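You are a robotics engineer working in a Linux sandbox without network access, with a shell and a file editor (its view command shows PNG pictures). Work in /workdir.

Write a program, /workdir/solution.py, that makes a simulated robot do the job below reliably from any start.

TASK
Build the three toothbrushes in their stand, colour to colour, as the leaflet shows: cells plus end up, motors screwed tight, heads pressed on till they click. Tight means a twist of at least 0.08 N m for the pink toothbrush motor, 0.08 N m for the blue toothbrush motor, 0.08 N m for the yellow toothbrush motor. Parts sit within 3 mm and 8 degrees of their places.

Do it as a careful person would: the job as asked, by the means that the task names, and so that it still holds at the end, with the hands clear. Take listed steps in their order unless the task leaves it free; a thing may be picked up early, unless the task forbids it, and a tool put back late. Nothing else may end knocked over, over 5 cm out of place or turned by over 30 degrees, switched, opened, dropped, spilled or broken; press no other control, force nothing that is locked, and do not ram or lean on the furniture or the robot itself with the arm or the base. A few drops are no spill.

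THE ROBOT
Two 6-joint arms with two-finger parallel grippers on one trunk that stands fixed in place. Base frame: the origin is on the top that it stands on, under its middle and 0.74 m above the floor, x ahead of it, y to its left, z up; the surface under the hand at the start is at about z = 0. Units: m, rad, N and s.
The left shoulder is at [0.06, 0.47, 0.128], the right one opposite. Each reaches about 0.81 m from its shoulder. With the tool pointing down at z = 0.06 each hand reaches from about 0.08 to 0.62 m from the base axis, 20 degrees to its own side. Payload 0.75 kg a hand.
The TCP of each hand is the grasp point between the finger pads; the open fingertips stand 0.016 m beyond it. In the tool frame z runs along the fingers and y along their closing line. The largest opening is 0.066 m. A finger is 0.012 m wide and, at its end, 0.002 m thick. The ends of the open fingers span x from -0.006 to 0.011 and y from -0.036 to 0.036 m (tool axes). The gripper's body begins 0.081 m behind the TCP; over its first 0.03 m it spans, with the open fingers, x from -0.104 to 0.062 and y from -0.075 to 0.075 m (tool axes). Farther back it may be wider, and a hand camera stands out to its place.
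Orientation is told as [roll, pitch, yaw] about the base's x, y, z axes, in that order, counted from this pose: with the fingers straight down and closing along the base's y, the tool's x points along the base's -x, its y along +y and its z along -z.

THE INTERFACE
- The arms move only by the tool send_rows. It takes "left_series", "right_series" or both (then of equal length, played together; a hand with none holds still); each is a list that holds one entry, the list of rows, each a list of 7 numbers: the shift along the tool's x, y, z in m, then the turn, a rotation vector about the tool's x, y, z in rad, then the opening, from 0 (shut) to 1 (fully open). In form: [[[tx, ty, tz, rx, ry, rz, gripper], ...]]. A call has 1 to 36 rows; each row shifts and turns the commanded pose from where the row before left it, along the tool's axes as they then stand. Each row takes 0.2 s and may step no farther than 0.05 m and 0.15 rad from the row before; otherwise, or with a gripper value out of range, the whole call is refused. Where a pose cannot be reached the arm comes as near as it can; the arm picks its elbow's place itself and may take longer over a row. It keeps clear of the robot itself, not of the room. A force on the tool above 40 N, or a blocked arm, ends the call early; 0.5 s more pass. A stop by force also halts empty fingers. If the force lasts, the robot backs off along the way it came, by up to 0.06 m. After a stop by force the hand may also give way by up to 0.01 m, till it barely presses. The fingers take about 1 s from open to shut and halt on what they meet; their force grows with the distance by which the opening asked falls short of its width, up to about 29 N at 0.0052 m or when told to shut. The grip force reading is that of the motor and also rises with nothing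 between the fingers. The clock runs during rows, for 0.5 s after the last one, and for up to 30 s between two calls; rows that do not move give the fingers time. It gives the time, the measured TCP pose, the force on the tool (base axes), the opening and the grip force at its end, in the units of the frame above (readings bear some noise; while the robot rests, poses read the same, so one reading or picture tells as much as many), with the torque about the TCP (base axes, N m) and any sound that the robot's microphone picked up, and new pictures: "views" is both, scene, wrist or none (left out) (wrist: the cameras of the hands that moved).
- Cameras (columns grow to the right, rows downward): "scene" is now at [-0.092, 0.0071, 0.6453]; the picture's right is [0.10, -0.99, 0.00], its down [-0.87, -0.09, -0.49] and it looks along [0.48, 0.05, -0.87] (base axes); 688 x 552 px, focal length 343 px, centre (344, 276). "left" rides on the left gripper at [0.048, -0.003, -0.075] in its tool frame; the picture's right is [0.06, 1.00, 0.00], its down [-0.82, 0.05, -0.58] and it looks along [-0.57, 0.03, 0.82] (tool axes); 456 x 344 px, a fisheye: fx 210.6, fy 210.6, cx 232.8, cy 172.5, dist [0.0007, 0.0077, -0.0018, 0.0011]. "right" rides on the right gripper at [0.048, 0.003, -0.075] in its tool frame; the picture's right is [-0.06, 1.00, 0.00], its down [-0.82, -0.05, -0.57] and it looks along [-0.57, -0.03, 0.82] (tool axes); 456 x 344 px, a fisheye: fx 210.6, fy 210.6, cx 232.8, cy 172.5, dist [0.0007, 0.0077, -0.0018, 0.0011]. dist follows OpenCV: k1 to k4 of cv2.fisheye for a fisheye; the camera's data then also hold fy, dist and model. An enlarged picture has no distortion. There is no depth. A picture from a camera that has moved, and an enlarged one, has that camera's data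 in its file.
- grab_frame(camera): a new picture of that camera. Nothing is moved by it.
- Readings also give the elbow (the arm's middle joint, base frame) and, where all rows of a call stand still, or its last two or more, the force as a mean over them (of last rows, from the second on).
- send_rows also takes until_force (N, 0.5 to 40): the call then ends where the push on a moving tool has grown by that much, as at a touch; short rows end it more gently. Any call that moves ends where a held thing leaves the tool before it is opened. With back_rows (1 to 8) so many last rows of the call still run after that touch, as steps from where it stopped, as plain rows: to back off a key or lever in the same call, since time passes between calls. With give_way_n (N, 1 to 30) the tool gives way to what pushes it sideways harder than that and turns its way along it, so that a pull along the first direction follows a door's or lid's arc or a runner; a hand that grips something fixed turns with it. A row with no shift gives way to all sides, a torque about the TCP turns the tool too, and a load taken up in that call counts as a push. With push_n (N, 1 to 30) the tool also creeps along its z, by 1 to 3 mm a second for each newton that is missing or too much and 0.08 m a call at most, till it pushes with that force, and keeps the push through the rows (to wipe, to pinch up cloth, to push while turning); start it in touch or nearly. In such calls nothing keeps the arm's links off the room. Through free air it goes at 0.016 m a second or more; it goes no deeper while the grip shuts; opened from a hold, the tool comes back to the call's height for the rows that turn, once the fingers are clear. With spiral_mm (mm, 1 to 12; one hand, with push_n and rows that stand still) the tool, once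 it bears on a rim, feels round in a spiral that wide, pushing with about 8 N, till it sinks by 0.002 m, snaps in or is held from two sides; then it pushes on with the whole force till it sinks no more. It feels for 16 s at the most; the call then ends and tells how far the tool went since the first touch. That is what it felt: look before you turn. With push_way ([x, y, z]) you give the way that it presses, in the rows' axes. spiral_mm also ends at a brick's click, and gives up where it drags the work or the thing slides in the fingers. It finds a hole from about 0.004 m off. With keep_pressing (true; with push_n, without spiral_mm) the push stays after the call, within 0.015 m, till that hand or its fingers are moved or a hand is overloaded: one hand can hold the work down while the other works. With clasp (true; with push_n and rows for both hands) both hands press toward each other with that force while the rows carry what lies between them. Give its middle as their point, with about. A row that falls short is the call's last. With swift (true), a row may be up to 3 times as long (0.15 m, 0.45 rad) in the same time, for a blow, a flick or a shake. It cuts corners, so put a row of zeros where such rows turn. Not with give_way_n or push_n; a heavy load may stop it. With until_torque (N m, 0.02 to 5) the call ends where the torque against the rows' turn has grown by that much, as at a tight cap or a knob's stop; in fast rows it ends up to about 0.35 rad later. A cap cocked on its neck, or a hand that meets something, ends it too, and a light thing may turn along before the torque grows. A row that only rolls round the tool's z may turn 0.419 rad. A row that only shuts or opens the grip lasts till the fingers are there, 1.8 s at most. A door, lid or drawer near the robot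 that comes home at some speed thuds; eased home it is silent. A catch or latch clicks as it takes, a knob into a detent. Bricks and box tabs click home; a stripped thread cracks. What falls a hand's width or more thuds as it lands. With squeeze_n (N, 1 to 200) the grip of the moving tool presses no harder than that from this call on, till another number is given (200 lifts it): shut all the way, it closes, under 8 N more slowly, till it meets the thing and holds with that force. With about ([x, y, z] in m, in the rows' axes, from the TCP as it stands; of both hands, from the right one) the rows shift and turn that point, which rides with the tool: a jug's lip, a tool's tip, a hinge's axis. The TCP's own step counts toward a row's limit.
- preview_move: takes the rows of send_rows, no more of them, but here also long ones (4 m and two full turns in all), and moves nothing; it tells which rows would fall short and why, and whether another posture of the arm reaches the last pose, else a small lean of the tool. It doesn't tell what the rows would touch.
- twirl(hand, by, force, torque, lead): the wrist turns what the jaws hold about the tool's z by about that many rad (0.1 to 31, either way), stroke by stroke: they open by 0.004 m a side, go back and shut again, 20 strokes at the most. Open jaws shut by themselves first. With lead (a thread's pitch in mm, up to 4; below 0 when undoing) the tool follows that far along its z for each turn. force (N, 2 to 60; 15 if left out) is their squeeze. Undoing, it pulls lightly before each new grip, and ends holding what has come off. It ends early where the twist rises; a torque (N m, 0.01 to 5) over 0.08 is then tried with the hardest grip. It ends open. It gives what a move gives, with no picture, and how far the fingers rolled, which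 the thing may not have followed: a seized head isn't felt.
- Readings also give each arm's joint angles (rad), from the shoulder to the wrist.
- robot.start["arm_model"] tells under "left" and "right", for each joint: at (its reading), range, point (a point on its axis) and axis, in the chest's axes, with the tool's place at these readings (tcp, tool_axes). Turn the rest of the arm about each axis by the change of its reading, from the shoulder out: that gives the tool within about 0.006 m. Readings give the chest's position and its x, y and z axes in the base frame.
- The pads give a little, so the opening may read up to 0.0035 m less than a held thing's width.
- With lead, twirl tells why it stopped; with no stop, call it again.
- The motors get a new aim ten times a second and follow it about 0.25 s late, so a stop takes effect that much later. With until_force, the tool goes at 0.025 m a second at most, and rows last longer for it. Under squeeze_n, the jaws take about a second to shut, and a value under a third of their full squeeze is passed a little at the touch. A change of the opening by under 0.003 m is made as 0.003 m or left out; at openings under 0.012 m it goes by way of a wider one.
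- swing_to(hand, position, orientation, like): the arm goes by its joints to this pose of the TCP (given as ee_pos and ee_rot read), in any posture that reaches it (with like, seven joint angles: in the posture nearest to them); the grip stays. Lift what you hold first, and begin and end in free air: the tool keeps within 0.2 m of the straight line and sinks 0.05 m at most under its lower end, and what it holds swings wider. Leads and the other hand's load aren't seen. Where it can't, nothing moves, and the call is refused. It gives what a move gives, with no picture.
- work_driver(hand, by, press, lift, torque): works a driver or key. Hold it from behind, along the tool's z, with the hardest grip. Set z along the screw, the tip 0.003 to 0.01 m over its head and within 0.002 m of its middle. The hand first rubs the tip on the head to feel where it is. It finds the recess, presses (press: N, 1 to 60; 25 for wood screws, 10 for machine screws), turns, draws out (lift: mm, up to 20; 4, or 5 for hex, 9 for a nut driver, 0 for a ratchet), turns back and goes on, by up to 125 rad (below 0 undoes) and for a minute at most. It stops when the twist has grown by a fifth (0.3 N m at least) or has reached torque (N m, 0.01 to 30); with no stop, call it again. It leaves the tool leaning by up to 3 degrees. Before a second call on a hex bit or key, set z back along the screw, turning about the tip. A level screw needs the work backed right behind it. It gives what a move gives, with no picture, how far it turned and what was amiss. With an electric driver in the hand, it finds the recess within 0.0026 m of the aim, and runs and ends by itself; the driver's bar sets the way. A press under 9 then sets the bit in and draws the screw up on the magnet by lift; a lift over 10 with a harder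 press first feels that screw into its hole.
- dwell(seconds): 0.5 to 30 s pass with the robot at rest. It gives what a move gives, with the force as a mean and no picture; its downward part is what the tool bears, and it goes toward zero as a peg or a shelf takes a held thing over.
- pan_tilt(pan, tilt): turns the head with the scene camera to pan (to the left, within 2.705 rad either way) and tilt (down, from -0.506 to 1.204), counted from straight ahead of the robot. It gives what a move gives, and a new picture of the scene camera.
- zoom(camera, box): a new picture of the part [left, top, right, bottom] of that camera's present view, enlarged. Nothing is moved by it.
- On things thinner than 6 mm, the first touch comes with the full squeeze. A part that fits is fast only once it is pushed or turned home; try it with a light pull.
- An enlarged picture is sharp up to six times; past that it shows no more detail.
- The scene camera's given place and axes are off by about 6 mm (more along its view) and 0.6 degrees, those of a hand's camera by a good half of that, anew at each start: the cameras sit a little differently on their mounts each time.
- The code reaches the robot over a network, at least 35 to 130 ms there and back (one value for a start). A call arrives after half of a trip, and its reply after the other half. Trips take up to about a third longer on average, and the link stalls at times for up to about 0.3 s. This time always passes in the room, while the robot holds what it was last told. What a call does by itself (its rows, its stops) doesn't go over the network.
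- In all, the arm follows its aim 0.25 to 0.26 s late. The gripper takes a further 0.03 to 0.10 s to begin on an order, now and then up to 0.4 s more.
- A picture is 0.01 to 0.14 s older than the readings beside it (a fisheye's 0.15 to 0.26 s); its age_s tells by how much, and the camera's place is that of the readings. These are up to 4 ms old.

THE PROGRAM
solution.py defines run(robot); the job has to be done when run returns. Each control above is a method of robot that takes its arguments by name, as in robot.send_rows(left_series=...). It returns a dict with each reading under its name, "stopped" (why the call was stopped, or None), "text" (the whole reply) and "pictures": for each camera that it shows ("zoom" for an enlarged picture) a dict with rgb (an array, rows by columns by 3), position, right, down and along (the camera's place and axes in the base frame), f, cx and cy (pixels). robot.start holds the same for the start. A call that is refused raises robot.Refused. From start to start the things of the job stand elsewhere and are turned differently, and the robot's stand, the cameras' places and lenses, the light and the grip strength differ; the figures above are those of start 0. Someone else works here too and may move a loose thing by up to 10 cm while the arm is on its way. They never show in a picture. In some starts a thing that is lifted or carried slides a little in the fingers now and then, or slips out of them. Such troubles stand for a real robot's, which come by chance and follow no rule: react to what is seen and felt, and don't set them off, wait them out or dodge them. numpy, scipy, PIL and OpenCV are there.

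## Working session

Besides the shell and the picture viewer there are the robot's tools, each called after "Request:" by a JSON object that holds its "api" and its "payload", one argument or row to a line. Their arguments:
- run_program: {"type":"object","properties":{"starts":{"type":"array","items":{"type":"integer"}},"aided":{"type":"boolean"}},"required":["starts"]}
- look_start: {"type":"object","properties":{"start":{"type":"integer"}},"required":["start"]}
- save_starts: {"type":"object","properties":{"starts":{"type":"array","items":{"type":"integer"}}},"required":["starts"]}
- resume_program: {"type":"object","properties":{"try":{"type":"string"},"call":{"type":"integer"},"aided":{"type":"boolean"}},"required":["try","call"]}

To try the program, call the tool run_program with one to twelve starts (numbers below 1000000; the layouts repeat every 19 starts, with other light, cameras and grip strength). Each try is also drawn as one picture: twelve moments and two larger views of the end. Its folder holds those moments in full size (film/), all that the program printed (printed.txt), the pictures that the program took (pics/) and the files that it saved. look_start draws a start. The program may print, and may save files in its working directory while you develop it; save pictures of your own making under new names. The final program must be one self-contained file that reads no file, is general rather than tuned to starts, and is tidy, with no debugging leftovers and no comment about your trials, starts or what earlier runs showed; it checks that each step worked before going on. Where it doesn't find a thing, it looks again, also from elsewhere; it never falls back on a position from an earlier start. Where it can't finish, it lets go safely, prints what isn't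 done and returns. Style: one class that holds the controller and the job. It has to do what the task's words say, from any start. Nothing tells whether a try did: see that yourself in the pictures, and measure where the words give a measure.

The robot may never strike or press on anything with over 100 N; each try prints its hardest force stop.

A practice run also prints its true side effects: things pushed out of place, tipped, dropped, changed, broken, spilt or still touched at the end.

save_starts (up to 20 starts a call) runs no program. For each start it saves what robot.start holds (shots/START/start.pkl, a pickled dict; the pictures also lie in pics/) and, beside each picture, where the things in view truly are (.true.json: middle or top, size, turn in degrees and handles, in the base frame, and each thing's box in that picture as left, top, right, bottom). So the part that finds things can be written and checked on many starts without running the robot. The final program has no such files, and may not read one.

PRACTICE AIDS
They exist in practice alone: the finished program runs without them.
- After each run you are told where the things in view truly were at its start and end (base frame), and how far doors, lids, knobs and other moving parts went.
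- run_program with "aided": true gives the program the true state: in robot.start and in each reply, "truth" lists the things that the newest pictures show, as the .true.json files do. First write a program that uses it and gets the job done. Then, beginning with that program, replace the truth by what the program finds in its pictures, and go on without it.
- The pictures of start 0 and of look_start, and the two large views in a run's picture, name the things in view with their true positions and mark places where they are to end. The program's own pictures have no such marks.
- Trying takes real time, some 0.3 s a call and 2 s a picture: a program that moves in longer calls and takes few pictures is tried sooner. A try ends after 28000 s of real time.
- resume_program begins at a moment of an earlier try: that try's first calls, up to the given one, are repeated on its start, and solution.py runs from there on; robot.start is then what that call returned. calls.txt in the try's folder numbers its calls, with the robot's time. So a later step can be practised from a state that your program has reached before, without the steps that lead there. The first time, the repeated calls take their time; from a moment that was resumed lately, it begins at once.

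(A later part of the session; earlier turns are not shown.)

```bash
cd /workdir; cat src/d_arm.py; cat src/i_job.py
```

```text
# ---------------------------------------------------------------------------------------------------------------------
# The arms. Joint angles come in two kinds: as read from the motors, and true, with the estimated errors added.

TOOL_DOWN = np.diag([-1.0, 1.0, -1.0])
JOINTS = [0, 1, 3, 4, 5, 6]
JOINT_PLAY = np.array([0.0028, 0.0023, 0.0075, 0.0035, 0.0038, 0.0035])
PLAY_PER_LOAD = np.array([0, 0.0018, 0, 0, 0, 0])
GIVE_PER_LOAD = np.array([0, 0.0030, 0.0023, 0.012, 0.008, 0])
JOG_SCATTER = np.array([0.0012, 0.0020, 0.0015, 0.003, 0.003, 0.003])
BASE, OFFSETS, SAG, EYE, LOCAL = slice(0, 6), slice(6, 12), slice(12, 16), slice(16, 22), slice(22, 28)
ERROR_SPREAD = np.array([0.012, 0.012, 0.004, 0.010, 0.014, 0.030, 0.008, 0.008, 0.010, 0.040, 0.025, 0.035,
                         0.002, 0.003, 0.006, 0.006, 0.004, 0.004, 0.005, 0.004, 0.004, 0.004,
                         0.0008, 0.0008, 0.001, 0.002, 0.002, 0.002])
BOARD_DRIFT = np.array([0.0004, 0.0004, 0.0002, 0.0005, 0.0005, 0.001])


def tool_reading(reply, name):
    turn = Rotation.from_euler('xyz', reply[name + '_ee_rot']).as_matrix()
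    return frame(reply[name + '_ee_pos'], turn @ TOOL_DOWN)


def make_arm(start, name):
    model = start['arm_model'][name]
    points, tcp = np.array(model['point'])[JOINTS], np.array(model['tcp'])
    angles, side = np.array(model['at'])[JOINTS], -np.sign(model['axis'][0][2])
    upper = points[2] - points[1]
    heading = rotation(-side * angles[0] * Z) @ X
    return Record(name=name, side=side, limits=np.array(model['range'])[JOINTS],
                  shoulder=points[1] + start['chest position'], lean=np.arctan2(upper @ heading, upper[2]) - angles[1],
                  lengths=(norm(upper), norm(points[4] - points[2]), norm(tcp - points[4])),
                  eye=inverse(tool_reading(start, name)) @ told_pose(start['pictures'][name]),
                  base=np.eye(4), errors=np.zeros(len(ERROR_SPREAD)), spread=np.diag(ERROR_SPREAD ** 2), sighted=None,
                  read=None, aim=None, way=np.zeros(6), trim=np.zeros(6), grip=1.0, opening=None, load=None,
                  shunned=[], barred=[])


def turns(axis, angles):
    skew = cross(np.eye(3), axis)
    angles = np.asarray(angles)[..., None, None]
    return np.eye(3) + np.sin(angles) * skew + (1 - np.cos(angles)) * (skew @ skew)


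def links(arm, joints):
    """Elbow, wrist, tool pose and the joints' gravity loads in the base frame, for any number of joint vectors."""
    q = np.moveaxis(joints, -1, 0)
    spin = -arm.side * Z
    waist = turns(spin, q[0])
    upper = (waist @ turns(Y, q[1] + arm.lean))[..., 2] * arm.lengths[0]
    forearm = waist @ turns(Y, q[1] + q[2]) @ turns(spin, q[3])
    axes = forearm @ turns(Y, q[4]) @ turns(spin, q[5])
    fore, hand = forearm[..., 2] * arm.lengths[1], axes[..., 2] * arm.lengths[2]
    tool = np.zeros(q.shape[1:] + (4, 4))
    tool[..., :3, :3], tool[..., :3, 3], tool[..., 3, 3] = axes, arm.shoulder + upper + fore + hand, 1
    moments = (20 * upper + 12.5 * fore + 4.4 * hand, 12.5 * fore + 4.4 * hand, 4.4 * hand, 4.4 * hand)
    hinges = (waist[..., 1], waist[..., 1], forearm @ spin, forearm[..., 1])
    loads = np.stack([np.sum(hinge * cross(moment, -Z), axis=-1) for hinge, moment in zip(hinges, moments)], axis=-1)
    return Record(elbow=arm.shoulder + upper, wrist=arm.shoulder + upper + fore, tool=tool, loads=loads)


def solve_joints(arm, tools):
    """The joint angles, elbow up, for any number of tool poses in the base frame; out of reach the arm is straight."""
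    upper, fore, hand = arm.lengths
    wrist = tools[..., :3, 3] - tools[..., :3, 2] * hand - arm.shoulder
    heading, distance = np.arctan2(wrist[..., 1], wrist[..., 0]), norm(wrist)
    pitch = np.arctan2(norm(wrist[..., :2]), wrist[..., 2])

    def corner(near, far):
        return np.arccos(np.clip((near ** 2 + distance ** 2 - far ** 2) / (2 * near * distance), -1, 1))
    shoulder, forearm = pitch - corner(upper, fore) - arm.lean, pitch + corner(fore, upper)
    rest = np.swapaxes(turns(Z, heading) @ turns(Y, forearm), -1, -2) @ tools[..., :3, :3]
    return np.stack([-arm.side * heading, shoulder, forearm - shoulder,
                     -arm.side * np.arctan2(rest[..., 1, 2], rest[..., 0, 2]),
                     np.arccos(np.clip(rest[..., 2, 2], -1, 1)),
                     -arm.side * np.arctan2(rest[..., 2, 1], -rest[..., 2, 0])], axis=-1)


def lead(arm, joints):
    """How far the soft joints' aims must lie from these readings, against gravity and friction."""
    loads = np.pad(links(arm, joints).loads, 1)
    return arm.way * (JOINT_PLAY + PLAY_PER_LOAD * np.abs(loads)) - GIVE_PER_LOAD * loads


def rows_to(arm, aim):
    """The rows that take the arm's aim to these joint angles."""
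    change = offset(links(arm, aim).tool, links(arm, arm.aim).tool)
    count = int(np.ceil(max(norm(change[:3]) / 0.046, norm(change[3:]) / 0.14, 1)))
    tools, arm.aim = links(arm, np.linspace(arm.aim, aim, count + 1)).tool, aim
    return [[*offset(inverse(a) @ b, np.eye(4)).tolist(), arm.grip] for a, b in zip(tools, tools[1:])]


def joint_errors(arm, joints, errors):
    sag = links(arm, joints).loads * errors[SAG]
    return errors[OFFSETS] + errors[LOCAL] + np.pad(sag, [(0, 0)] * (sag.ndim - 1) + [(1, 1)])


def base_pose(arm, errors):
    """Where the base frame lies in the world, as far as this arm is concerned."""
    return nudged(arm.base @ frame(arm.shoulder), errors[BASE]) @ frame(-arm.shoulder)


def true_joints(arm):
    return arm.read + joint_errors(arm, arm.read, arm.errors)


def read_joints(arm, joints):
    """What the motors read when the joints truly stand at these angles."""
    return joints - joint_errors(arm, joints - joint_errors(arm, joints, arm.errors), arm.errors)


def tool_pose(arm, joints=None):
    return base_pose(arm, arm.errors) @ links(arm, true_joints(arm) if joints is None else joints).tool


def joints_for(arm, tools):
    return solve_joints(arm, inverse(base_pose(arm, arm.errors)) @ tools)


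def eye_pose(arm, errors):
    """The hand camera's pose in the tool frame."""
    return nudged(arm.eye, errors[EYE])


def camera_pose(arm, errors):
    tool = links(arm, arm.read + joint_errors(arm, arm.read, errors)).tool
    return base_pose(arm, errors) @ tool @ eye_pose(arm, errors)


def forget_local_errors(arm):
    """The part of the joint errors that no rule explains fades as the arm moves away from its last sighting."""
    kept = 0.0 if arm.sighted is None else np.exp(-norm(arm.read - arm.sighted) / 1.5)
    fade = np.ones(len(arm.errors))
    fade[LOCAL] = kept
    arm.errors = arm.errors * fade
    arm.spread = arm.spread * np.outer(fade, fade) + np.diag((1 - fade ** 2) * ERROR_SPREAD ** 2)
    arm.spread[BASE, BASE] += np.diag(BOARD_DRIFT ** 2)
    arm.sighted = arm.read


def error_slopes(arm, seen_pose):
    """How the pose seen_pose(errors) changes with each of the arm's errors."""
    now = seen_pose(arm.errors)
    steps = np.eye(len(arm.errors)) * 1e-6
    return np.column_stack([offset(seen_pose(arm.errors + step), now) / 1e-6 for step in steps])


def learn_errors(arm, slopes, found, information):
    """Kalman update of the arm's errors from a pose that was found this step away from where it was expected."""
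    gain = arm.spread @ slopes.T @ np.linalg.solve(np.eye(6) + information @ slopes @ arm.spread @ slopes.T, information)
    arm.errors = arm.errors + gain @ found
    arm.spread = arm.spread - gain @ slopes @ arm.spread
    arm.spread = (arm.spread + arm.spread.T) / 2


    # Deciding --------------------------------------------------------------------------------------------------------

    def open_pockets(self, part):
        filled = [other.pocket for other in self.parts if other.kind == part.kind]
        return [pocket for pocket in POCKET_Y if pocket not in filled and part.colour in (pocket, PURPLE)]

    def obstacles_later(self, part):
        """What may be in the part's way when its turn comes: the steps before it and its own in the other pockets."""
        earlier = KINDS[:KINDS.index(part.kind)]
        seats = [(kind, pocket) for pocket in POCKET_Y for kind in earlier + [part.kind] * (part.colour not in (pocket, PURPLE))]
        return (self.obstacles([part] + [other for other in self.parts if other.kind in earlier])
                + [piece for kind, pocket in seats for piece in part_obstacles(FORMS[kind], over_pocket(pocket, FORMS[kind].home))])

    def direct_move(self, part):
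        """The cheapest move that seats the part now, and what seating it costs with or without a detour."""
        move, taking = plan_direct(self.arms, part, self.open_pockets(part), self.obstacles([part]))
        return move, min(move.cost, taking + detour_cost(part) + 2, 30)

    def widen_choice(self, part):
        """Describes an awkward part by that of its equal poses which offers the best grasp."""
        poses, costs = equal_poses(part), []
        for part.pose in poses:
            costs.append(self.direct_move(part)[1])
            if costs[0] < EASY_COST:
                break
        part.pose = poses[np.argmin(costs)]

    def best_order(self, parts):
        """The cost of seating the parts in their best order, and the first move of that order."""
        best = Record(cost=np.inf if parts else 0, move=None)
        for part in parts:
            move, cost = self.direct_move(part)
            pose, part.pose, part.pocket = part.pose, over_pocket(move.pocket, part.form.home), move.pocket
            rest = self.best_order([other for other in parts if other is not part])
            part.pose, part.pocket = pose, None
            cost = cost ** 2 + 0.95 * rest.cost
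            if cost < best.cost:
                best = Record(cost=cost, move=move)
        return best

    def detour(self, move):
        """A cheaper move for the same part by way of a free place, or None."""
        part = move.part
        return plan_detour(self.arms, part, self.open_pockets(part), self.obstacles([part]), self.obstacles_later(part),
                           min(move.cost - 0.3, 15))

    def choose_move(self, kind):
        """The next move of this step, or None. A part that the work would shut in is first laid out in the open."""
        loose = [part for part in self.known_parts() if part.pocket is None]
        for part in loose:
            self.widen_choice(part)
            if part.kind != kind:
                move, taking = plan_direct(self.arms, part, self.open_pockets(part), self.obstacles_later(part))
                now = self.obstacles([part])
                if move.cost > EASY_COST and min(rate_grasps(arm, part, part.pose, now).min() for arm in self.arms) < taking - 0.3:
                    move = self.detour(move)
                    if move:
                        return move
        move = self.best_order([part for part in loose if part.kind == kind]).move
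        if move and move.cost > EASY_COST:
            move = self.detour(move) or move
        return move if move and np.isfinite(move.cost) else None

    # The job ---------------------------------------------------------------------------------------------------------

    def prepare(self):
        for arm in self.arms:
            self.align_aim(arm)
            self.calibrate_eye(arm)
        for arm in self.arms:
            self.follow(arm, [swing(true_joints(arm), rest_joints(arm))], still=2)

    def look_in_seats(self, kind):
        """Looks whether a part of this kind that is found nowhere else has got into its seat."""
        for part in self.parts:
            for pocket in self.open_pockets(part) if part.kind == kind and part.pose is None else ():
                if self.confirm(self.arms[pocket == YELLOW], part, pocket, (0, 0.8)):
                    return
                part.pose = None
        raise RuntimeError(f'no {kind} is found within reach')

    def advance(self):
        """Does the next thing that the leaflet's first unfinished step needs."""
        for part in self.parts:
            if part.kind == 'motor' and part.pocket is not None and not part.done:
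                self.screw(part)
                return
        kind = next(part.kind for part in self.parts if not part.done)
        move = self.choose_move(kind)
        if move is None:
            self.look_in_seats(kind)
            return
        self.trace('MOVE', part=move.part.name, arm=move.arm.name, cost=move.cost, lean=np.degrees(np.arccos(-move.grasp[2, 2])), w=move.width * 1000, pocket=move.pocket, goal=move.goal[:3, 3] * 1000)
        stations = [move.part.pose @ move.grasp, move.goal @ move.grasp]
        if not all(self.may_reach(move.arm, tool, move.backoff) for tool in stations):
            return
        move.arm.shunned += stations
        if self.come_near(move) and self.take(move):
            (self.set_down if move.pocket is None else self.seat)(move)
        del move.arm.shunned[-2:]

    def clear_hands(self):
        """Lifts both hands out of the work, sets down what they hold and parks them."""
        for arm in self.arms:
            if arm.load and arm.opening < arm.load.width - 0.006:
                arm.load = None
            if not arm.load:
                self.set_grip(arm, arm.opening + 0.006)
            arm.trim, height = np.zeros(6), foot_height(arm) if arm.load else tool_pose(arm)[2, 3]
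            if height < 0.25:
                self.rise(arm, 0.25 - height)
            self.align_aim(arm)
        for arm in self.arms:
            if arm.load:
                self.set_down(plan_aside(arm, self.obstacles()))
        for arm in self.arms:
            self.park(arm)

    def attempt(self, *actions):
        """Does the actions in turn; tells whether they all went through."""
        try:
            for action in actions:
                action()
        except (RuntimeError, self.robot.Refused) as trouble:
            print(f'Trouble: {trouble}')
            self.trace('TROUBLE', why=str(trouble))
            return False
        return True

    def build(self):
        """Works through the leaflet. After any trouble the hands are cleared and the work is looked over anew."""
        going, troubles = self.attempt(self.prepare, self.survey), 0
        for _ in range(MOST_STEPS):
            troubles += not going
            if troubles > MOST_TROUBLES or all(part.done for part in self.parts):
                break
            going = self.attempt(self.advance) if going else self.attempt(self.clear_hands, self.survey)
        if not (going and self.attempt(*(partial(self.park, arm) for arm in self.arms))):
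            self.attempt(self.clear_hands)
        undone = [part.name for part in self.parts if not part.done]
        print('Not done: ' + ', '.join(undone) if undone else 'All three toothbrushes are built.')


def run(robot):
    ToothbrushBuilder(robot).build()
```

```bash
cd /workdir; cat src/e_plan.py
```

```text
# ---------------------------------------------------------------------------------------------------------------------
# The hand, what it must keep clear of, and the choice of grasps and ways

FULL_OPENING, FINGERTIP, PAD_X = 0.066, 0.0152, 0.0034
SPARE_OPENINGS, ELBOW_ROOM, FOOT_LEEWAY = (0.005, 0.007, 0.009, 0.012, 0.016), 0.09, 0.042
EASY_COST = 2.6
LEANS = np.radians([0] + [side * lean for lean in (12, 24, 36, 47, 58, 72, 90, 105, 120, 135) for side in (1, -1)])
RING_LEANS = np.radians(np.arange(-96, 97, 6))


def finger_section(z):
    """The spans of a finger along the tool's x and, counted from half the opening, along its y."""
    back = FINGERTIP - z
    return (-0.0016 - 0.354 * back, 0.0084 + 0.198 * back), (0.099 * back, min(0.0015 + 0.473 * back, 0.040))


def finger_shapes(opening, up_to=-0.081):
    corners = np.vstack([rectangle(*finger_section(z), z) for z in (FINGERTIP, up_to)]) + opening / 2 * Y
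    return [solid(corners * [1, side, 1], BLACK) for side in (1, -1)]


def hand_balls(opening):
    """Balls that fill the hand, with a margin that grows away from the fingertips; rows of centre and radius."""
    balls = []
    for z in (0.0148, 0.011, 0.006, 0.0, -0.008, -0.018, -0.030, -0.045, -0.063):
        (x0, x1), (y0, y1) = finger_section(z)
        radius = (y1 - y0) / 2
        balls += [(x, side * (opening / 2 + y0 + radius), z, radius + 0.06 * (FINGERTIP - z))
                  for x in np.linspace(x0 + 0.7 * radius, x1 - 0.7 * radius, 3) for side in (1, -1)]
    balls += [(x, y, -0.096, 0.021) for x in (-0.027, 0, 0.027) for y in np.linspace(-0.063, 0.063, 6)]
    balls += [(0.050, 0, -0.077, 0.021), (-0.052, 0, -0.120, 0.028), (0, 0, -0.14, 0.045), (0, 0, -0.2, 0.05)]
    balls += [(x, y, z, 0.021) for x, z in ((-0.072, -0.104), (-0.090, -0.098), (-0.088, -0.118)) for y in (-0.01, 0.01)]
    return np.array(balls)


def load_balls(part, held):
    """Balls that fill a part which is held at this pose in the tool frame."""
    balls = [(*apply(held, z * Z), radius) for radius, low, high in part.form.bulk
             for z in np.linspace(low + 0.6 * radius, high - 0.6 * radius, 2 + int((high - low) / radius))]
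    return np.array(balls)


def prism(pose, half, corner=0.0):
    """An obstacle: a box whose upright edges are rounded by corner."""
    half = np.asarray(half, float)
    return Record(back=inverse(pose), half=half, corner=corner, centre=pose[:3, 3], extent=np.abs(pose[:3, :3]) @ half)


def post(pose, radius, low, high):
    return prism(pose @ frame((low + high) / 2 * Z), (radius, radius, (high - low) / 2), radius)


def part_obstacles(form, pose):
    return [post(pose, radius + 0.001, low, high) for radius, low, high in form.bulk]


def fixed_obstacles():
    """The board with the stand and the holders, and the bounds of the workplace: wall, curtain and shelf."""
    obstacles = [prism(frame(), (*BOARD_HALF, BOARD_TOP)), prism(frame(), (0.030, 0.094, STAND_TOP)),
                 prism(frame(), (0.0345, 0.0985, 0.019)), prism(frame(0.5 * X), (0.195, 1, 1)),
                 prism(frame(0.8 * Y), (1, 0.19, 1)), prism(frame((0.5, 0, 0.9)), (0.37, 1, 0.22))]
    for y in HOLDER_Y:
        obstacles += [prism(frame((0.060, y, 0)), (0.015, 0.017, 0.022)), post(frame((-0.030, y, 0)), 0.0115, 0, 0.028),
                      post(frame((0.060, -y, 0)), 0.009, 0, 0.024), post(frame((0, -y, 0)), 0.004, 0, 0.028),
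                      post(frame((-0.060, -y, 0)), 0.004, 0, 0.021)]
    return obstacles


def robot_obstacles(arms):
    """The arms' feet, and the camera mast, which leans backwards and behind which no arm is to reach."""
    bases = [flattened(base_pose(arm, arm.errors)) for arm in arms]
    mast = shifted(bases[0], (bases[1] - bases[0])[:3, 3] / 2)
    feet = [base @ frame(arm.shoulder * [1, 1, 0]) for arm, base in zip(arms, bases)]
    return ([prism(mast @ frame(-0.25 * X), (0.272, 0.022, 0.7), 0.022)]
            + [post(mast, radius, 0, height) for radius, height in ((0.045, 0.035), (0.039, 0.06), (0.032, 0.10))]
            + [post(foot, radius, 0, height) for foot in feet for radius, height in ((0.085, 0.04), (0.055, 0.16))])


def gaps(points, radii, obstacles, most=0.03):
    """How far each ball is from the table and the obstacles, counted up to most."""
    flat, radii = points.reshape(-1, 3), np.broadcast_to(radii, points.shape[:-1]).ravel()
    gap, under = np.minimum(flat[:, 2] - radii, most), flat[:, 2] - radii - most
    for obstacle in obstacles:
        near = np.flatnonzero(under < obstacle.centre[2] + obstacle.extent[2])
        for axis in (1, 0):
            near = near[np.abs(flat[near, axis] - obstacle.centre[axis]) < obstacle.extent[axis] + radii[near] + most]
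        if len(near):
            beyond = np.abs(apply(obstacle.back, flat[near])) - obstacle.half
            corner = beyond[:, :2] + obstacle.corner
            side = norm(np.maximum(corner, 0)) + np.minimum(corner.max(1), 0) - obstacle.corner
            distance = np.hypot(np.maximum(side, 0), np.maximum(beyond[:, 2], 0))
            distance += np.minimum(np.maximum(side, beyond[:, 2]), 0)
            gap[near] = np.minimum(gap[near], distance - radii[near])
    return gap.reshape(points.shape[:-1])


def arm_balls(arm, joints, balls):
    """The centres and radii of the hand's and the forearm's balls in the world, for rows of joint angles."""
    base, parts = base_pose(arm, arm.errors), links(arm, joints)
    hand = balls[:, :3] @ np.swapaxes(parts.tool[:, :3, :3], 1, 2) + parts.tool[:, None, :3, 3]
    forearm = parts.wrist[:, None] + (parts.elbow - parts.wrist)[:, None] * np.linspace(0.2, 1, 5)[:, None]
    return apply(base, np.concatenate([hand, forearm], axis=1)), np.concatenate([balls[:, 3], np.full(5, 0.05)])


def clearance(arm, joints, balls, obstacles):
    return gaps(*arm_balls(arm, joints, balls), obstacles).min(axis=1)


def foot_room(arm, joints):
    """How much nearer to the arm's own foot the gripper's body and the camera on its back may surely come."""
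    points = links(arm, joints).tool[..., None, :3, :] @ np.array([(-0.007, 0, -0.114, 1), (-0.11, 0, -0.133, 1)])[..., None]
    return np.min(norm(points[..., 0] - arm.shoulder + 0.056 * Z) - [0.20, 0.15], axis=-1)


def slack(arm, joints, leeway=0.0):
    """How far, in rad, each posture is from a joint's end, a straight elbow or wrist, the wall behind or the foot."""
    low, high = arm.limits[:, 0] + 0.1, arm.limits[:, 1] - 0.1
    low[2], low[4] = arm.lean + 0.25, 0.25
    inside = np.minimum(joints - low, high - joints).min(axis=-1)
    out = -np.sin(joints[..., 1] + arm.lean) * arm.lengths[0] * np.sin(joints[..., 0])
    return np.minimum(inside, np.minimum(ELBOW_ROOM - out, 2 * (foot_room(arm, joints) + leeway)) / arm.lengths[0])


def straight(start, end, step=0.01):
    """Tool poses along the straight way from start to end, both included."""
    change = offset(end, start)
    count = int(np.ceil(max(norm(change[:3]) / step, norm(change[3:]) / (4 * step), 1)))
    return np.array([nudged(start, change * share) for share in np.linspace(0, 1, count + 1)])


def swing(start, end):
    """Joint angles along the even turn of all joints from start to end, both included."""
    return np.linspace(start, end, 2 + int(np.sum(np.abs(end - start) * [50, 50, 40, 20, 20, 12])))


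def raised(arm, joints, height):
    """Joint angles that lift the tool: straight up as far as the arm allows, then on by the shoulder or the elbow."""
    start = tool_pose(arm, joints)
    way = joints_for(arm, straight(start, shifted(start, height * Z)))
    good = (slack(arm, way[1:]) > min(slack(arm, joints), 0.05) - 0.05) & (np.abs(np.diff(way, axis=0)).max(axis=1) < 0.3)
    if good.all():
        return way
    way = way[:1 + np.argmin(good)]
    turn = -np.eye(6)[1 if way[-1, 1] > 0.1 else 2]
    reached, further = tool_pose(arm, way[-1] + np.outer([0, 0.1], turn))[:, 2, 3] - start[2, 3]
    return np.vstack([way, swing(way[-1], way[-1] + turn * 0.1 * (height - reached) / max(further - reached, 0.02))[1:]])


def rest_joints(arm):
    """A posture high beside the work, out of the other arm's and the scene camera's way."""
    position = arm.shoulder * [1, 1, 0] + rotation(-arm.side * 0.5 * Z) @ [0.26, 0, 0.275]
    return solve_joints(arm, frame(position, rotation(-arm.side * 1.1 * Z) @ rotation(0.1 * Y) @ TOOL_DOWN))


def point_slopes(arm, point):
    """Where this point of the tool frame is, and how it moves with each joint."""
    places = tool_pose(arm, true_joints(arm) + 1e-5 * np.eye(7, 6)) @ [*point, 1]
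    return places[6, :3], (places[:6, :3] - places[6, :3]).T / 1e-5


def foot_slopes(arm):
    return point_slopes(arm, arm.load.pose[:3, 3])


def foot_height(arm):
    return foot_slopes(arm)[0][2]


def hover_joints(arm, pose, height):
    """The posture from which the shoulder alone lowers the held part's foot from this height to the pose."""
    joints = joints_for(arm, pose @ inverse(arm.load.pose)) + np.outer([0, -0.03], np.eye(6)[1])
    low, high = (tool_pose(arm, joints) @ arm.load.pose)[:, 2, 3]
    return joints[0] + (joints[1] - joints[0]) * (height - low) / (high - low)


def least_jog(effects, miss):
    """The turns of one or two joints, which have these effects, that take the miss out with the least scatter."""
    best = Record(cost=np.inf, turns=None)
    for chosen in (list(some) for count in (1, 2) for some in combinations(range(6), count)):
        damped, wanted = np.vstack([effects[:, chosen], 0.03 * np.eye(len(chosen))]), np.pad(miss, (0, len(chosen)))
        angles = np.linalg.lstsq(damped, wanted, rcond=None)[0]
        cost = np.sum((damped @ angles - wanted) ** 2) + 0.3 * np.sum((JOG_SCATTER[chosen] * damped) ** 2)
        if cost < best.cost:
            best = Record(cost=cost, turns=angles @ np.eye(6)[chosen])
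    return best.turns


def way_choices(arm, start, goal):
    """Ways to try: how high to rise from the start, the postures to pass, and from how high to come down to the goal."""
    heights = tool_pose(arm, np.array([start, goal]))[:, 2, 3]
    levels = [heights.min(), *(heights.max() + np.array([0, 0.03, 0.06, 0.10])), *np.arange(heights.max() + 0.15, 0.35, 0.05)]
    for via in ([], [rest_joints(arm)]):
        for level in levels:
            yield max(level - heights[0], 0), via, max(level - heights[1], 0)
    chance = np.random.default_rng(0)
    for count in range(400):
        via = [start + share * (goal - start) + chance.normal([0, -0.2, 0, 0, 0, 0], [0.15, 0.25, 0.3, 0.3, 0.3, 0.6])
               for share in np.sort(chance.random(1 + count % 2))]
        if slack(arm, np.array(via)).min() > 0:
            yield 0.25 * chance.random() ** 2, via, 0.25 * chance.random() ** 2


def find_way(arm, start, goal, balls, obstacles):
    """The legs of the clearest short way between two postures, or None, and how much room that way lacks."""
    ends = clearance(arm, np.array([start, goal]), balls, obstacles)
    best = Record(legs=None, lack=np.inf)
    for count, (rise, via, fall) in enumerate(way_choices(arm, start, goal)):
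        if best.lack < 0.002 + 0.00005 * count:
            break
        up, down = raised(arm, start, rise), raised(arm, goal, fall)
        stops = [up[-1], *via, down[-1]]
        legs = [up, *(swing(a, b) for a, b in zip(stops, stops[1:])), down[::-1]]
        way = np.vstack(legs)
        tools = tool_pose(arm, way)[:, :3, 3]
        gone = np.concatenate([[0], np.cumsum(norm(np.diff(tools, axis=0)) + 0.05 * norm(np.diff(way, axis=0)))])
        wanted = np.minimum(np.minimum(ends[0] + 0.15 * gone, ends[1] + 0.15 * (gone[-1] - gone)), 0.018)
        room = clearance(arm, way, balls, obstacles)
        if foot_room(arm, way).min() < min(foot_room(arm, way[[0, -1]]).min(), 0) - 0.003:
            continue
        if np.max(wanted - room) < best.lack - 0.001 and np.all(room > np.minimum(wanted - 0.003, 0.0005)):
            best = Record(legs=legs, lack=np.max(wanted - room), count=count)
    return best


def vantage(arm, target, distance, heading, obstacles):
    """The posture from which the hand camera, looking as steeply as it can, sees the target past the fingers, or None."""
    choices = np.array([(lean, turn) for lean in np.arange(0.2, -0.9, -0.2) for turn in np.arange(-1.6, 1.7, 0.4)])
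    tools = np.tile(np.eye(4), (len(choices), 1, 1))
    tools[:, :3, :3] = turns(Z, heading + choices[:, 1]) @ turns(Y, choices[:, 0]) @ TOOL_DOWN
    tools[:, :3, 3] = target - tools[:, :3, :3] @ (arm.eye[:3, 3] + distance * rotation(-0.2 * Y) @ Z)
    joints = joints_for(arm, tools)
    costs = 4 * (choices[:, 0] - 0.2) ** 2 + choices[:, 1] ** 2
    usable = (slack(arm, joints) > 0.05) & (clearance(arm, joints, hand_balls(FULL_OPENING), obstacles) > 0.012)
    return joints[usable][np.argmin(costs[usable])] if usable.any() else None


def grasp_pose(height, aside, depth, lean, roll, spin):
    """The tool's pose in the part's frame: unless it is rolled, the pads close across the part's axis at this height."""
    axes = rotation(spin * Z) @ rotation(lean * Y) @ TOOL_DOWN @ rotation(roll * Z)
    return frame(height * Z, axes) @ frame((-PAD_X - aside, 0, -depth))


@cache
def all_grasps(kind):
    """The grasps of a part by way of holding it and by spin, and how far each must draw back to be clear of it."""
    form = FORMS[kind]
    ways = [(0.15 * rank + 0.4 * (aside != 0), width, height, aside, depth, lean, 0)
            for rank, (height, aside, depth, width) in enumerate(form.grips)
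            for lean in (RING_LEANS if kind == 'ring' else LEANS)]
    if kind == 'ring':
        ways += [(0, form.length, form.length / 2, 0, 0.0135, np.pi / 2, roll) for roll in (np.pi / 2, -np.pi / 2)]
    ranks, widths, heights, _, _, leans, _ = np.array(ways).T
    poses = np.array([[grasp_pose(*way[2:], spin) for spin in SPINS] for way in ways])
    askew = 0.6 * np.abs(np.sin(2 * SPINS)) * (kind == 'handle')
    past_bristles = 0.15 * np.outer(np.abs(leans) < 0.5, np.sin(SPINS) ** 2) * (kind == 'head')
    eyes = poses[:, 0] @ [0.048, 0, -0.075, 1]
    blind = ramp(norm(eyes[:, :2]) / np.maximum(eyes[:, 2], 0.01), 0.34, 0.2) * (kind == 'motor')
    return Record(poses=poses, widths=widths, backoffs=np.maximum(0.04, 0.022 + (form.length - heights) * np.cos(leans)),
                  costs=(ranks + blind)[:, None] + askew + past_bristles)


def likeness(poses, pose, turn, shift):
    """1 for the poses that equal the pose, falling towards 0 for those that differ by more than this turn and shift."""
    return np.exp(-np.sum(((poses - pose)[:, :3] / [turn, turn, turn, shift]) ** 2, axis=(1, 2)))


def rate_stations(arm, tools, opening, backoff, lift, obstacles, grace=0.0):
    """The cost of working at each of these tool poses, coming along the fingers and going straight up, or reverse.

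    A pose is still usable where the margins round the hand are short by the grace.
    """
    costs = np.full(len(tools), np.inf)
    chosen = np.flatnonzero((tools[:, 2, 2] < 0.1) & (np.abs(tools[:, 2, 1]) < 0.72))
    ways = np.tile(tools[chosen], (5, 1, 1, 1))
    ways[1:4, :, :3, 3] -= ways[0, :, :3, 2] * backoff[chosen, None] * np.array([0.25, 0.6, 1])[:, None, None]
    ways[4, :, 2, 3] += lift
    joints = joints_for(arm, ways)
    room, near_foot = slack(arm, joints, FOOT_LEEWAY).min(axis=0), foot_room(arm, joints).min(axis=0)
    usable = (room > -20 * grace) & (np.ptp(joints, axis=0).max(axis=1) < 0.9)
    for barred, too_near in arm.barred:
        usable &= (near_foot > too_near + 0.003) | (likeness(ways[0], barred, 0.8, 0.08) < 0.3)
    tips, clear = np.full((2, len(chosen)), 0.01)
    for postures in joints:
        gap = gaps(*arm_balls(arm, postures[usable], hand_balls(opening)), obstacles, 0.01)
        tips[usable], clear[usable] = np.minimum(tips[usable], gap[:, :18].min(1)), np.minimum(clear[usable], gap[:, 18:].min(1))
        usable &= (tips > -grace) & (clear > -0.002 - 2 * grace)
    tilt = np.arccos(np.clip(-ways[0, :, 2, 2], -1, 1))
    cost = (0.7 * tilt ** 2 + 2 * ways[0, :, 2, 1] ** 2 + ramp(room, 0.3, 0) ** 2 + 1.5 * ramp(near_foot, 0.005, -FOOT_LEEWAY)
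            + 2 * ramp(tips, 0.004, 0) ** 2 + 3 * ramp(clear, 0.01, -0.002) ** 2
            + 0.03 * joints[0, :, 3] ** 2 + 0.02 * joints[0, :, 5] ** 2)
    for failed in arm.shunned:
        cost += 2 * likeness(ways[0], failed, 0.4, 0.02)
    costs[chosen] = np.where(usable, cost, np.inf)
    return costs


def rate_grasps(arm, part, pose, obstacles, lift=0.03, wanted=True):
    """The cost of each of the part's grasps when it is at this pose; only the wanted ways of holding it are rated."""
    grasps = all_grasps(part.kind)
    costs = np.full(grasps.costs.shape, np.inf)
    for width in set(grasps.widths[np.broadcast_to(wanted, len(costs))]):
        ways = (grasps.widths == width) & wanted
        costs[ways] = rate_stations(arm, (pose @ grasps.poses[ways]).reshape(-1, 4, 4), width + SPARE_OPENINGS[0],
                                    np.repeat(grasps.backoffs[ways], len(SPINS)), lift, obstacles).reshape(-1, len(SPINS))
    return costs + grasps.costs


def roomy_opening(arm, tool, width, obstacles):
    """The widest opening for a thing of this width that the obstacles allow at this pose of the tool."""
    joints = joints_for(arm, straight(tool, tool @ frame(-0.03 * Z)))
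    clear = [gaps(*arm_balls(arm, joints, hand_balls(width + spare)), obstacles).min(axis=0) for spare in SPARE_OPENINGS]
    return width + max(spare for spare, gap in zip(SPARE_OPENINGS, clear) if np.all(gap > np.minimum(clear[0] - 0.0003, 0.003)))


def spun(costs):
    """For each spin of the part, the costs of its grasps."""
    return np.array([np.roll(costs, -spin, axis=1) for spin in range(len(SPINS))])


def best_move(arm, part, goal, costs, fits, pocket=None):
    """The cheapest of the moves whose costs are given by spin at the goal, way of holding and spin of the grasp."""
    fits, grasps = list(fits), all_grasps(part.kind)
    spin, way, turn = np.unravel_index(np.argmin(costs[fits]), costs[fits].shape)
    return Record(arm=arm, part=part, cost=costs[fits].min(), grasp=grasps.poses[way, turn], backoff=grasps.backoffs[way],
                  width=grasps.widths[way], goal=goal @ frame(axes=rotation(SPINS[fits[spin]] * Z)), pocket=pocket)


def rate_seating(arm, part, pocket, obstacles):
    """The costs of seating the part, by its spin in the seat, way of holding and spin of the grasp."""
    form = part.form
    return spun(rate_grasps(arm, part, over_pocket(pocket, form.seat), obstacles, form.rim - form.seat + 0.015))


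def plan_direct(arms, part, pockets, obstacles):
    """The cheapest move that brings the part straight to one of the pockets, and the least cost of taking it."""
    moves, least = [], np.inf
    for arm in arms:
        taking = rate_grasps(arm, part, part.pose, obstacles)
        least = min(least, taking.min())
        moves += [best_move(arm, part, over_pocket(pocket, part.form.seat),
                            taking + rate_seating(arm, part, pocket, obstacles), part.form.fits, pocket) for pocket in pockets]
    return min(moves, key=lambda move: move.cost), least


def free_poses(part, obstacles):
    """The upright and the lying poses at which the part may be set down on the board or on the table before it."""
    form = part.form
    spots = lattice([-0.2, -0.16, -0.125, -0.066, 0.062], np.arange(-0.24, 0.25, 0.04))
    sections = np.outer([0, 0.5, 1], form.length * Z)

    def free(pose):
        points = apply(pose, sections)
        beside = np.column_stack([points[:, :2], ground(points) + 0.019])
        return np.ptp(ground(points)) == 0 and min(gaps(beside, 0.0, obstacles).min(),
                                                   gaps(beside + 0.02 * Z, 0.01, obstacles).min()) > 0.0185
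    lies = [pose for heading in SPINS[::3] for pose in lying(form, spots[::2], heading)]
    return list(filter(free, standing(spots))), list(filter(free, lies))


def detour_cost(part):
    """What it costs to set the part down on its way; a head stands badly on its own."""
    return 3.0 if part.kind == 'head' else 1.0


def plan_detour(arms, part, pockets, now, later, limit):
    """The cheapest move under the limit to a free place from which the part can later reach a pocket, or None."""
    fits, best = list(part.form.fits), None
    taking = {arm.name: rate_grasps(arm, part, part.pose, now) for arm in arms}
    seating = {arm.name: np.min([rate_seating(arm, part, pocket, later)[fits].min(axis=0) for pocket in pockets], axis=0)
               for arm in arms}

    def rate(arm, pose, obstacles, other_end, most):
        wanted = other_end[arm.name].min(axis=1) < most
        return spun(rate_grasps(arm, part, pose, obstacles, wanted=wanted)) + other_end[arm.name]
    upright, lies = free_poses(part, now)
    least = min(costs.min() for costs in seating.values())
    for poses, spins in ((upright, range(24)), (lies, [0, 12] if len(fits) < 24 else range(24))):
        for pose in poses:
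            extra = detour_cost(part) + norm(pose[:3, 3] - part.pose[:3, 3]) + 0.5 * (poses is lies)
            first = [rate(arm, pose, now, taking, limit - extra - least) for arm in arms]
            left = limit - extra - min(costs.min() for costs in first)
            if left > least:
                second = np.min([rate(arm, pose, later, seating, left).min(axis=(1, 2)) for arm in arms], axis=0) + extra
                for arm, costs in zip(arms, first):
                    move = best_move(arm, part, pose, costs + second[:, None, None], spins)
                    if move.cost < limit:
                        best, limit = move, move.cost
    return best


def plan_aside(arm, obstacles):
    """The cheapest move that sets the held part down on a free place."""
    part, load = arm.load.part, arm.load
    spins = [frame(axes=rotation(spin * Z)) for spin in SPINS]
    goals = np.array([pose @ spin for poses in free_poses(part, obstacles) for pose in poses for spin in spins])
    costs = rate_stations(arm, goals @ inverse(load.pose), load.width + SPARE_OPENINGS[0], np.full(len(goals), load.backoff),
                          0.03, obstacles) + 3 * norm(goals[:, :2, 3] - tool_pose(arm)[:2, 3])
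    return Record(arm=arm, part=part, cost=costs.min(), goal=goals[np.argmin(costs)], pocket=None)
```

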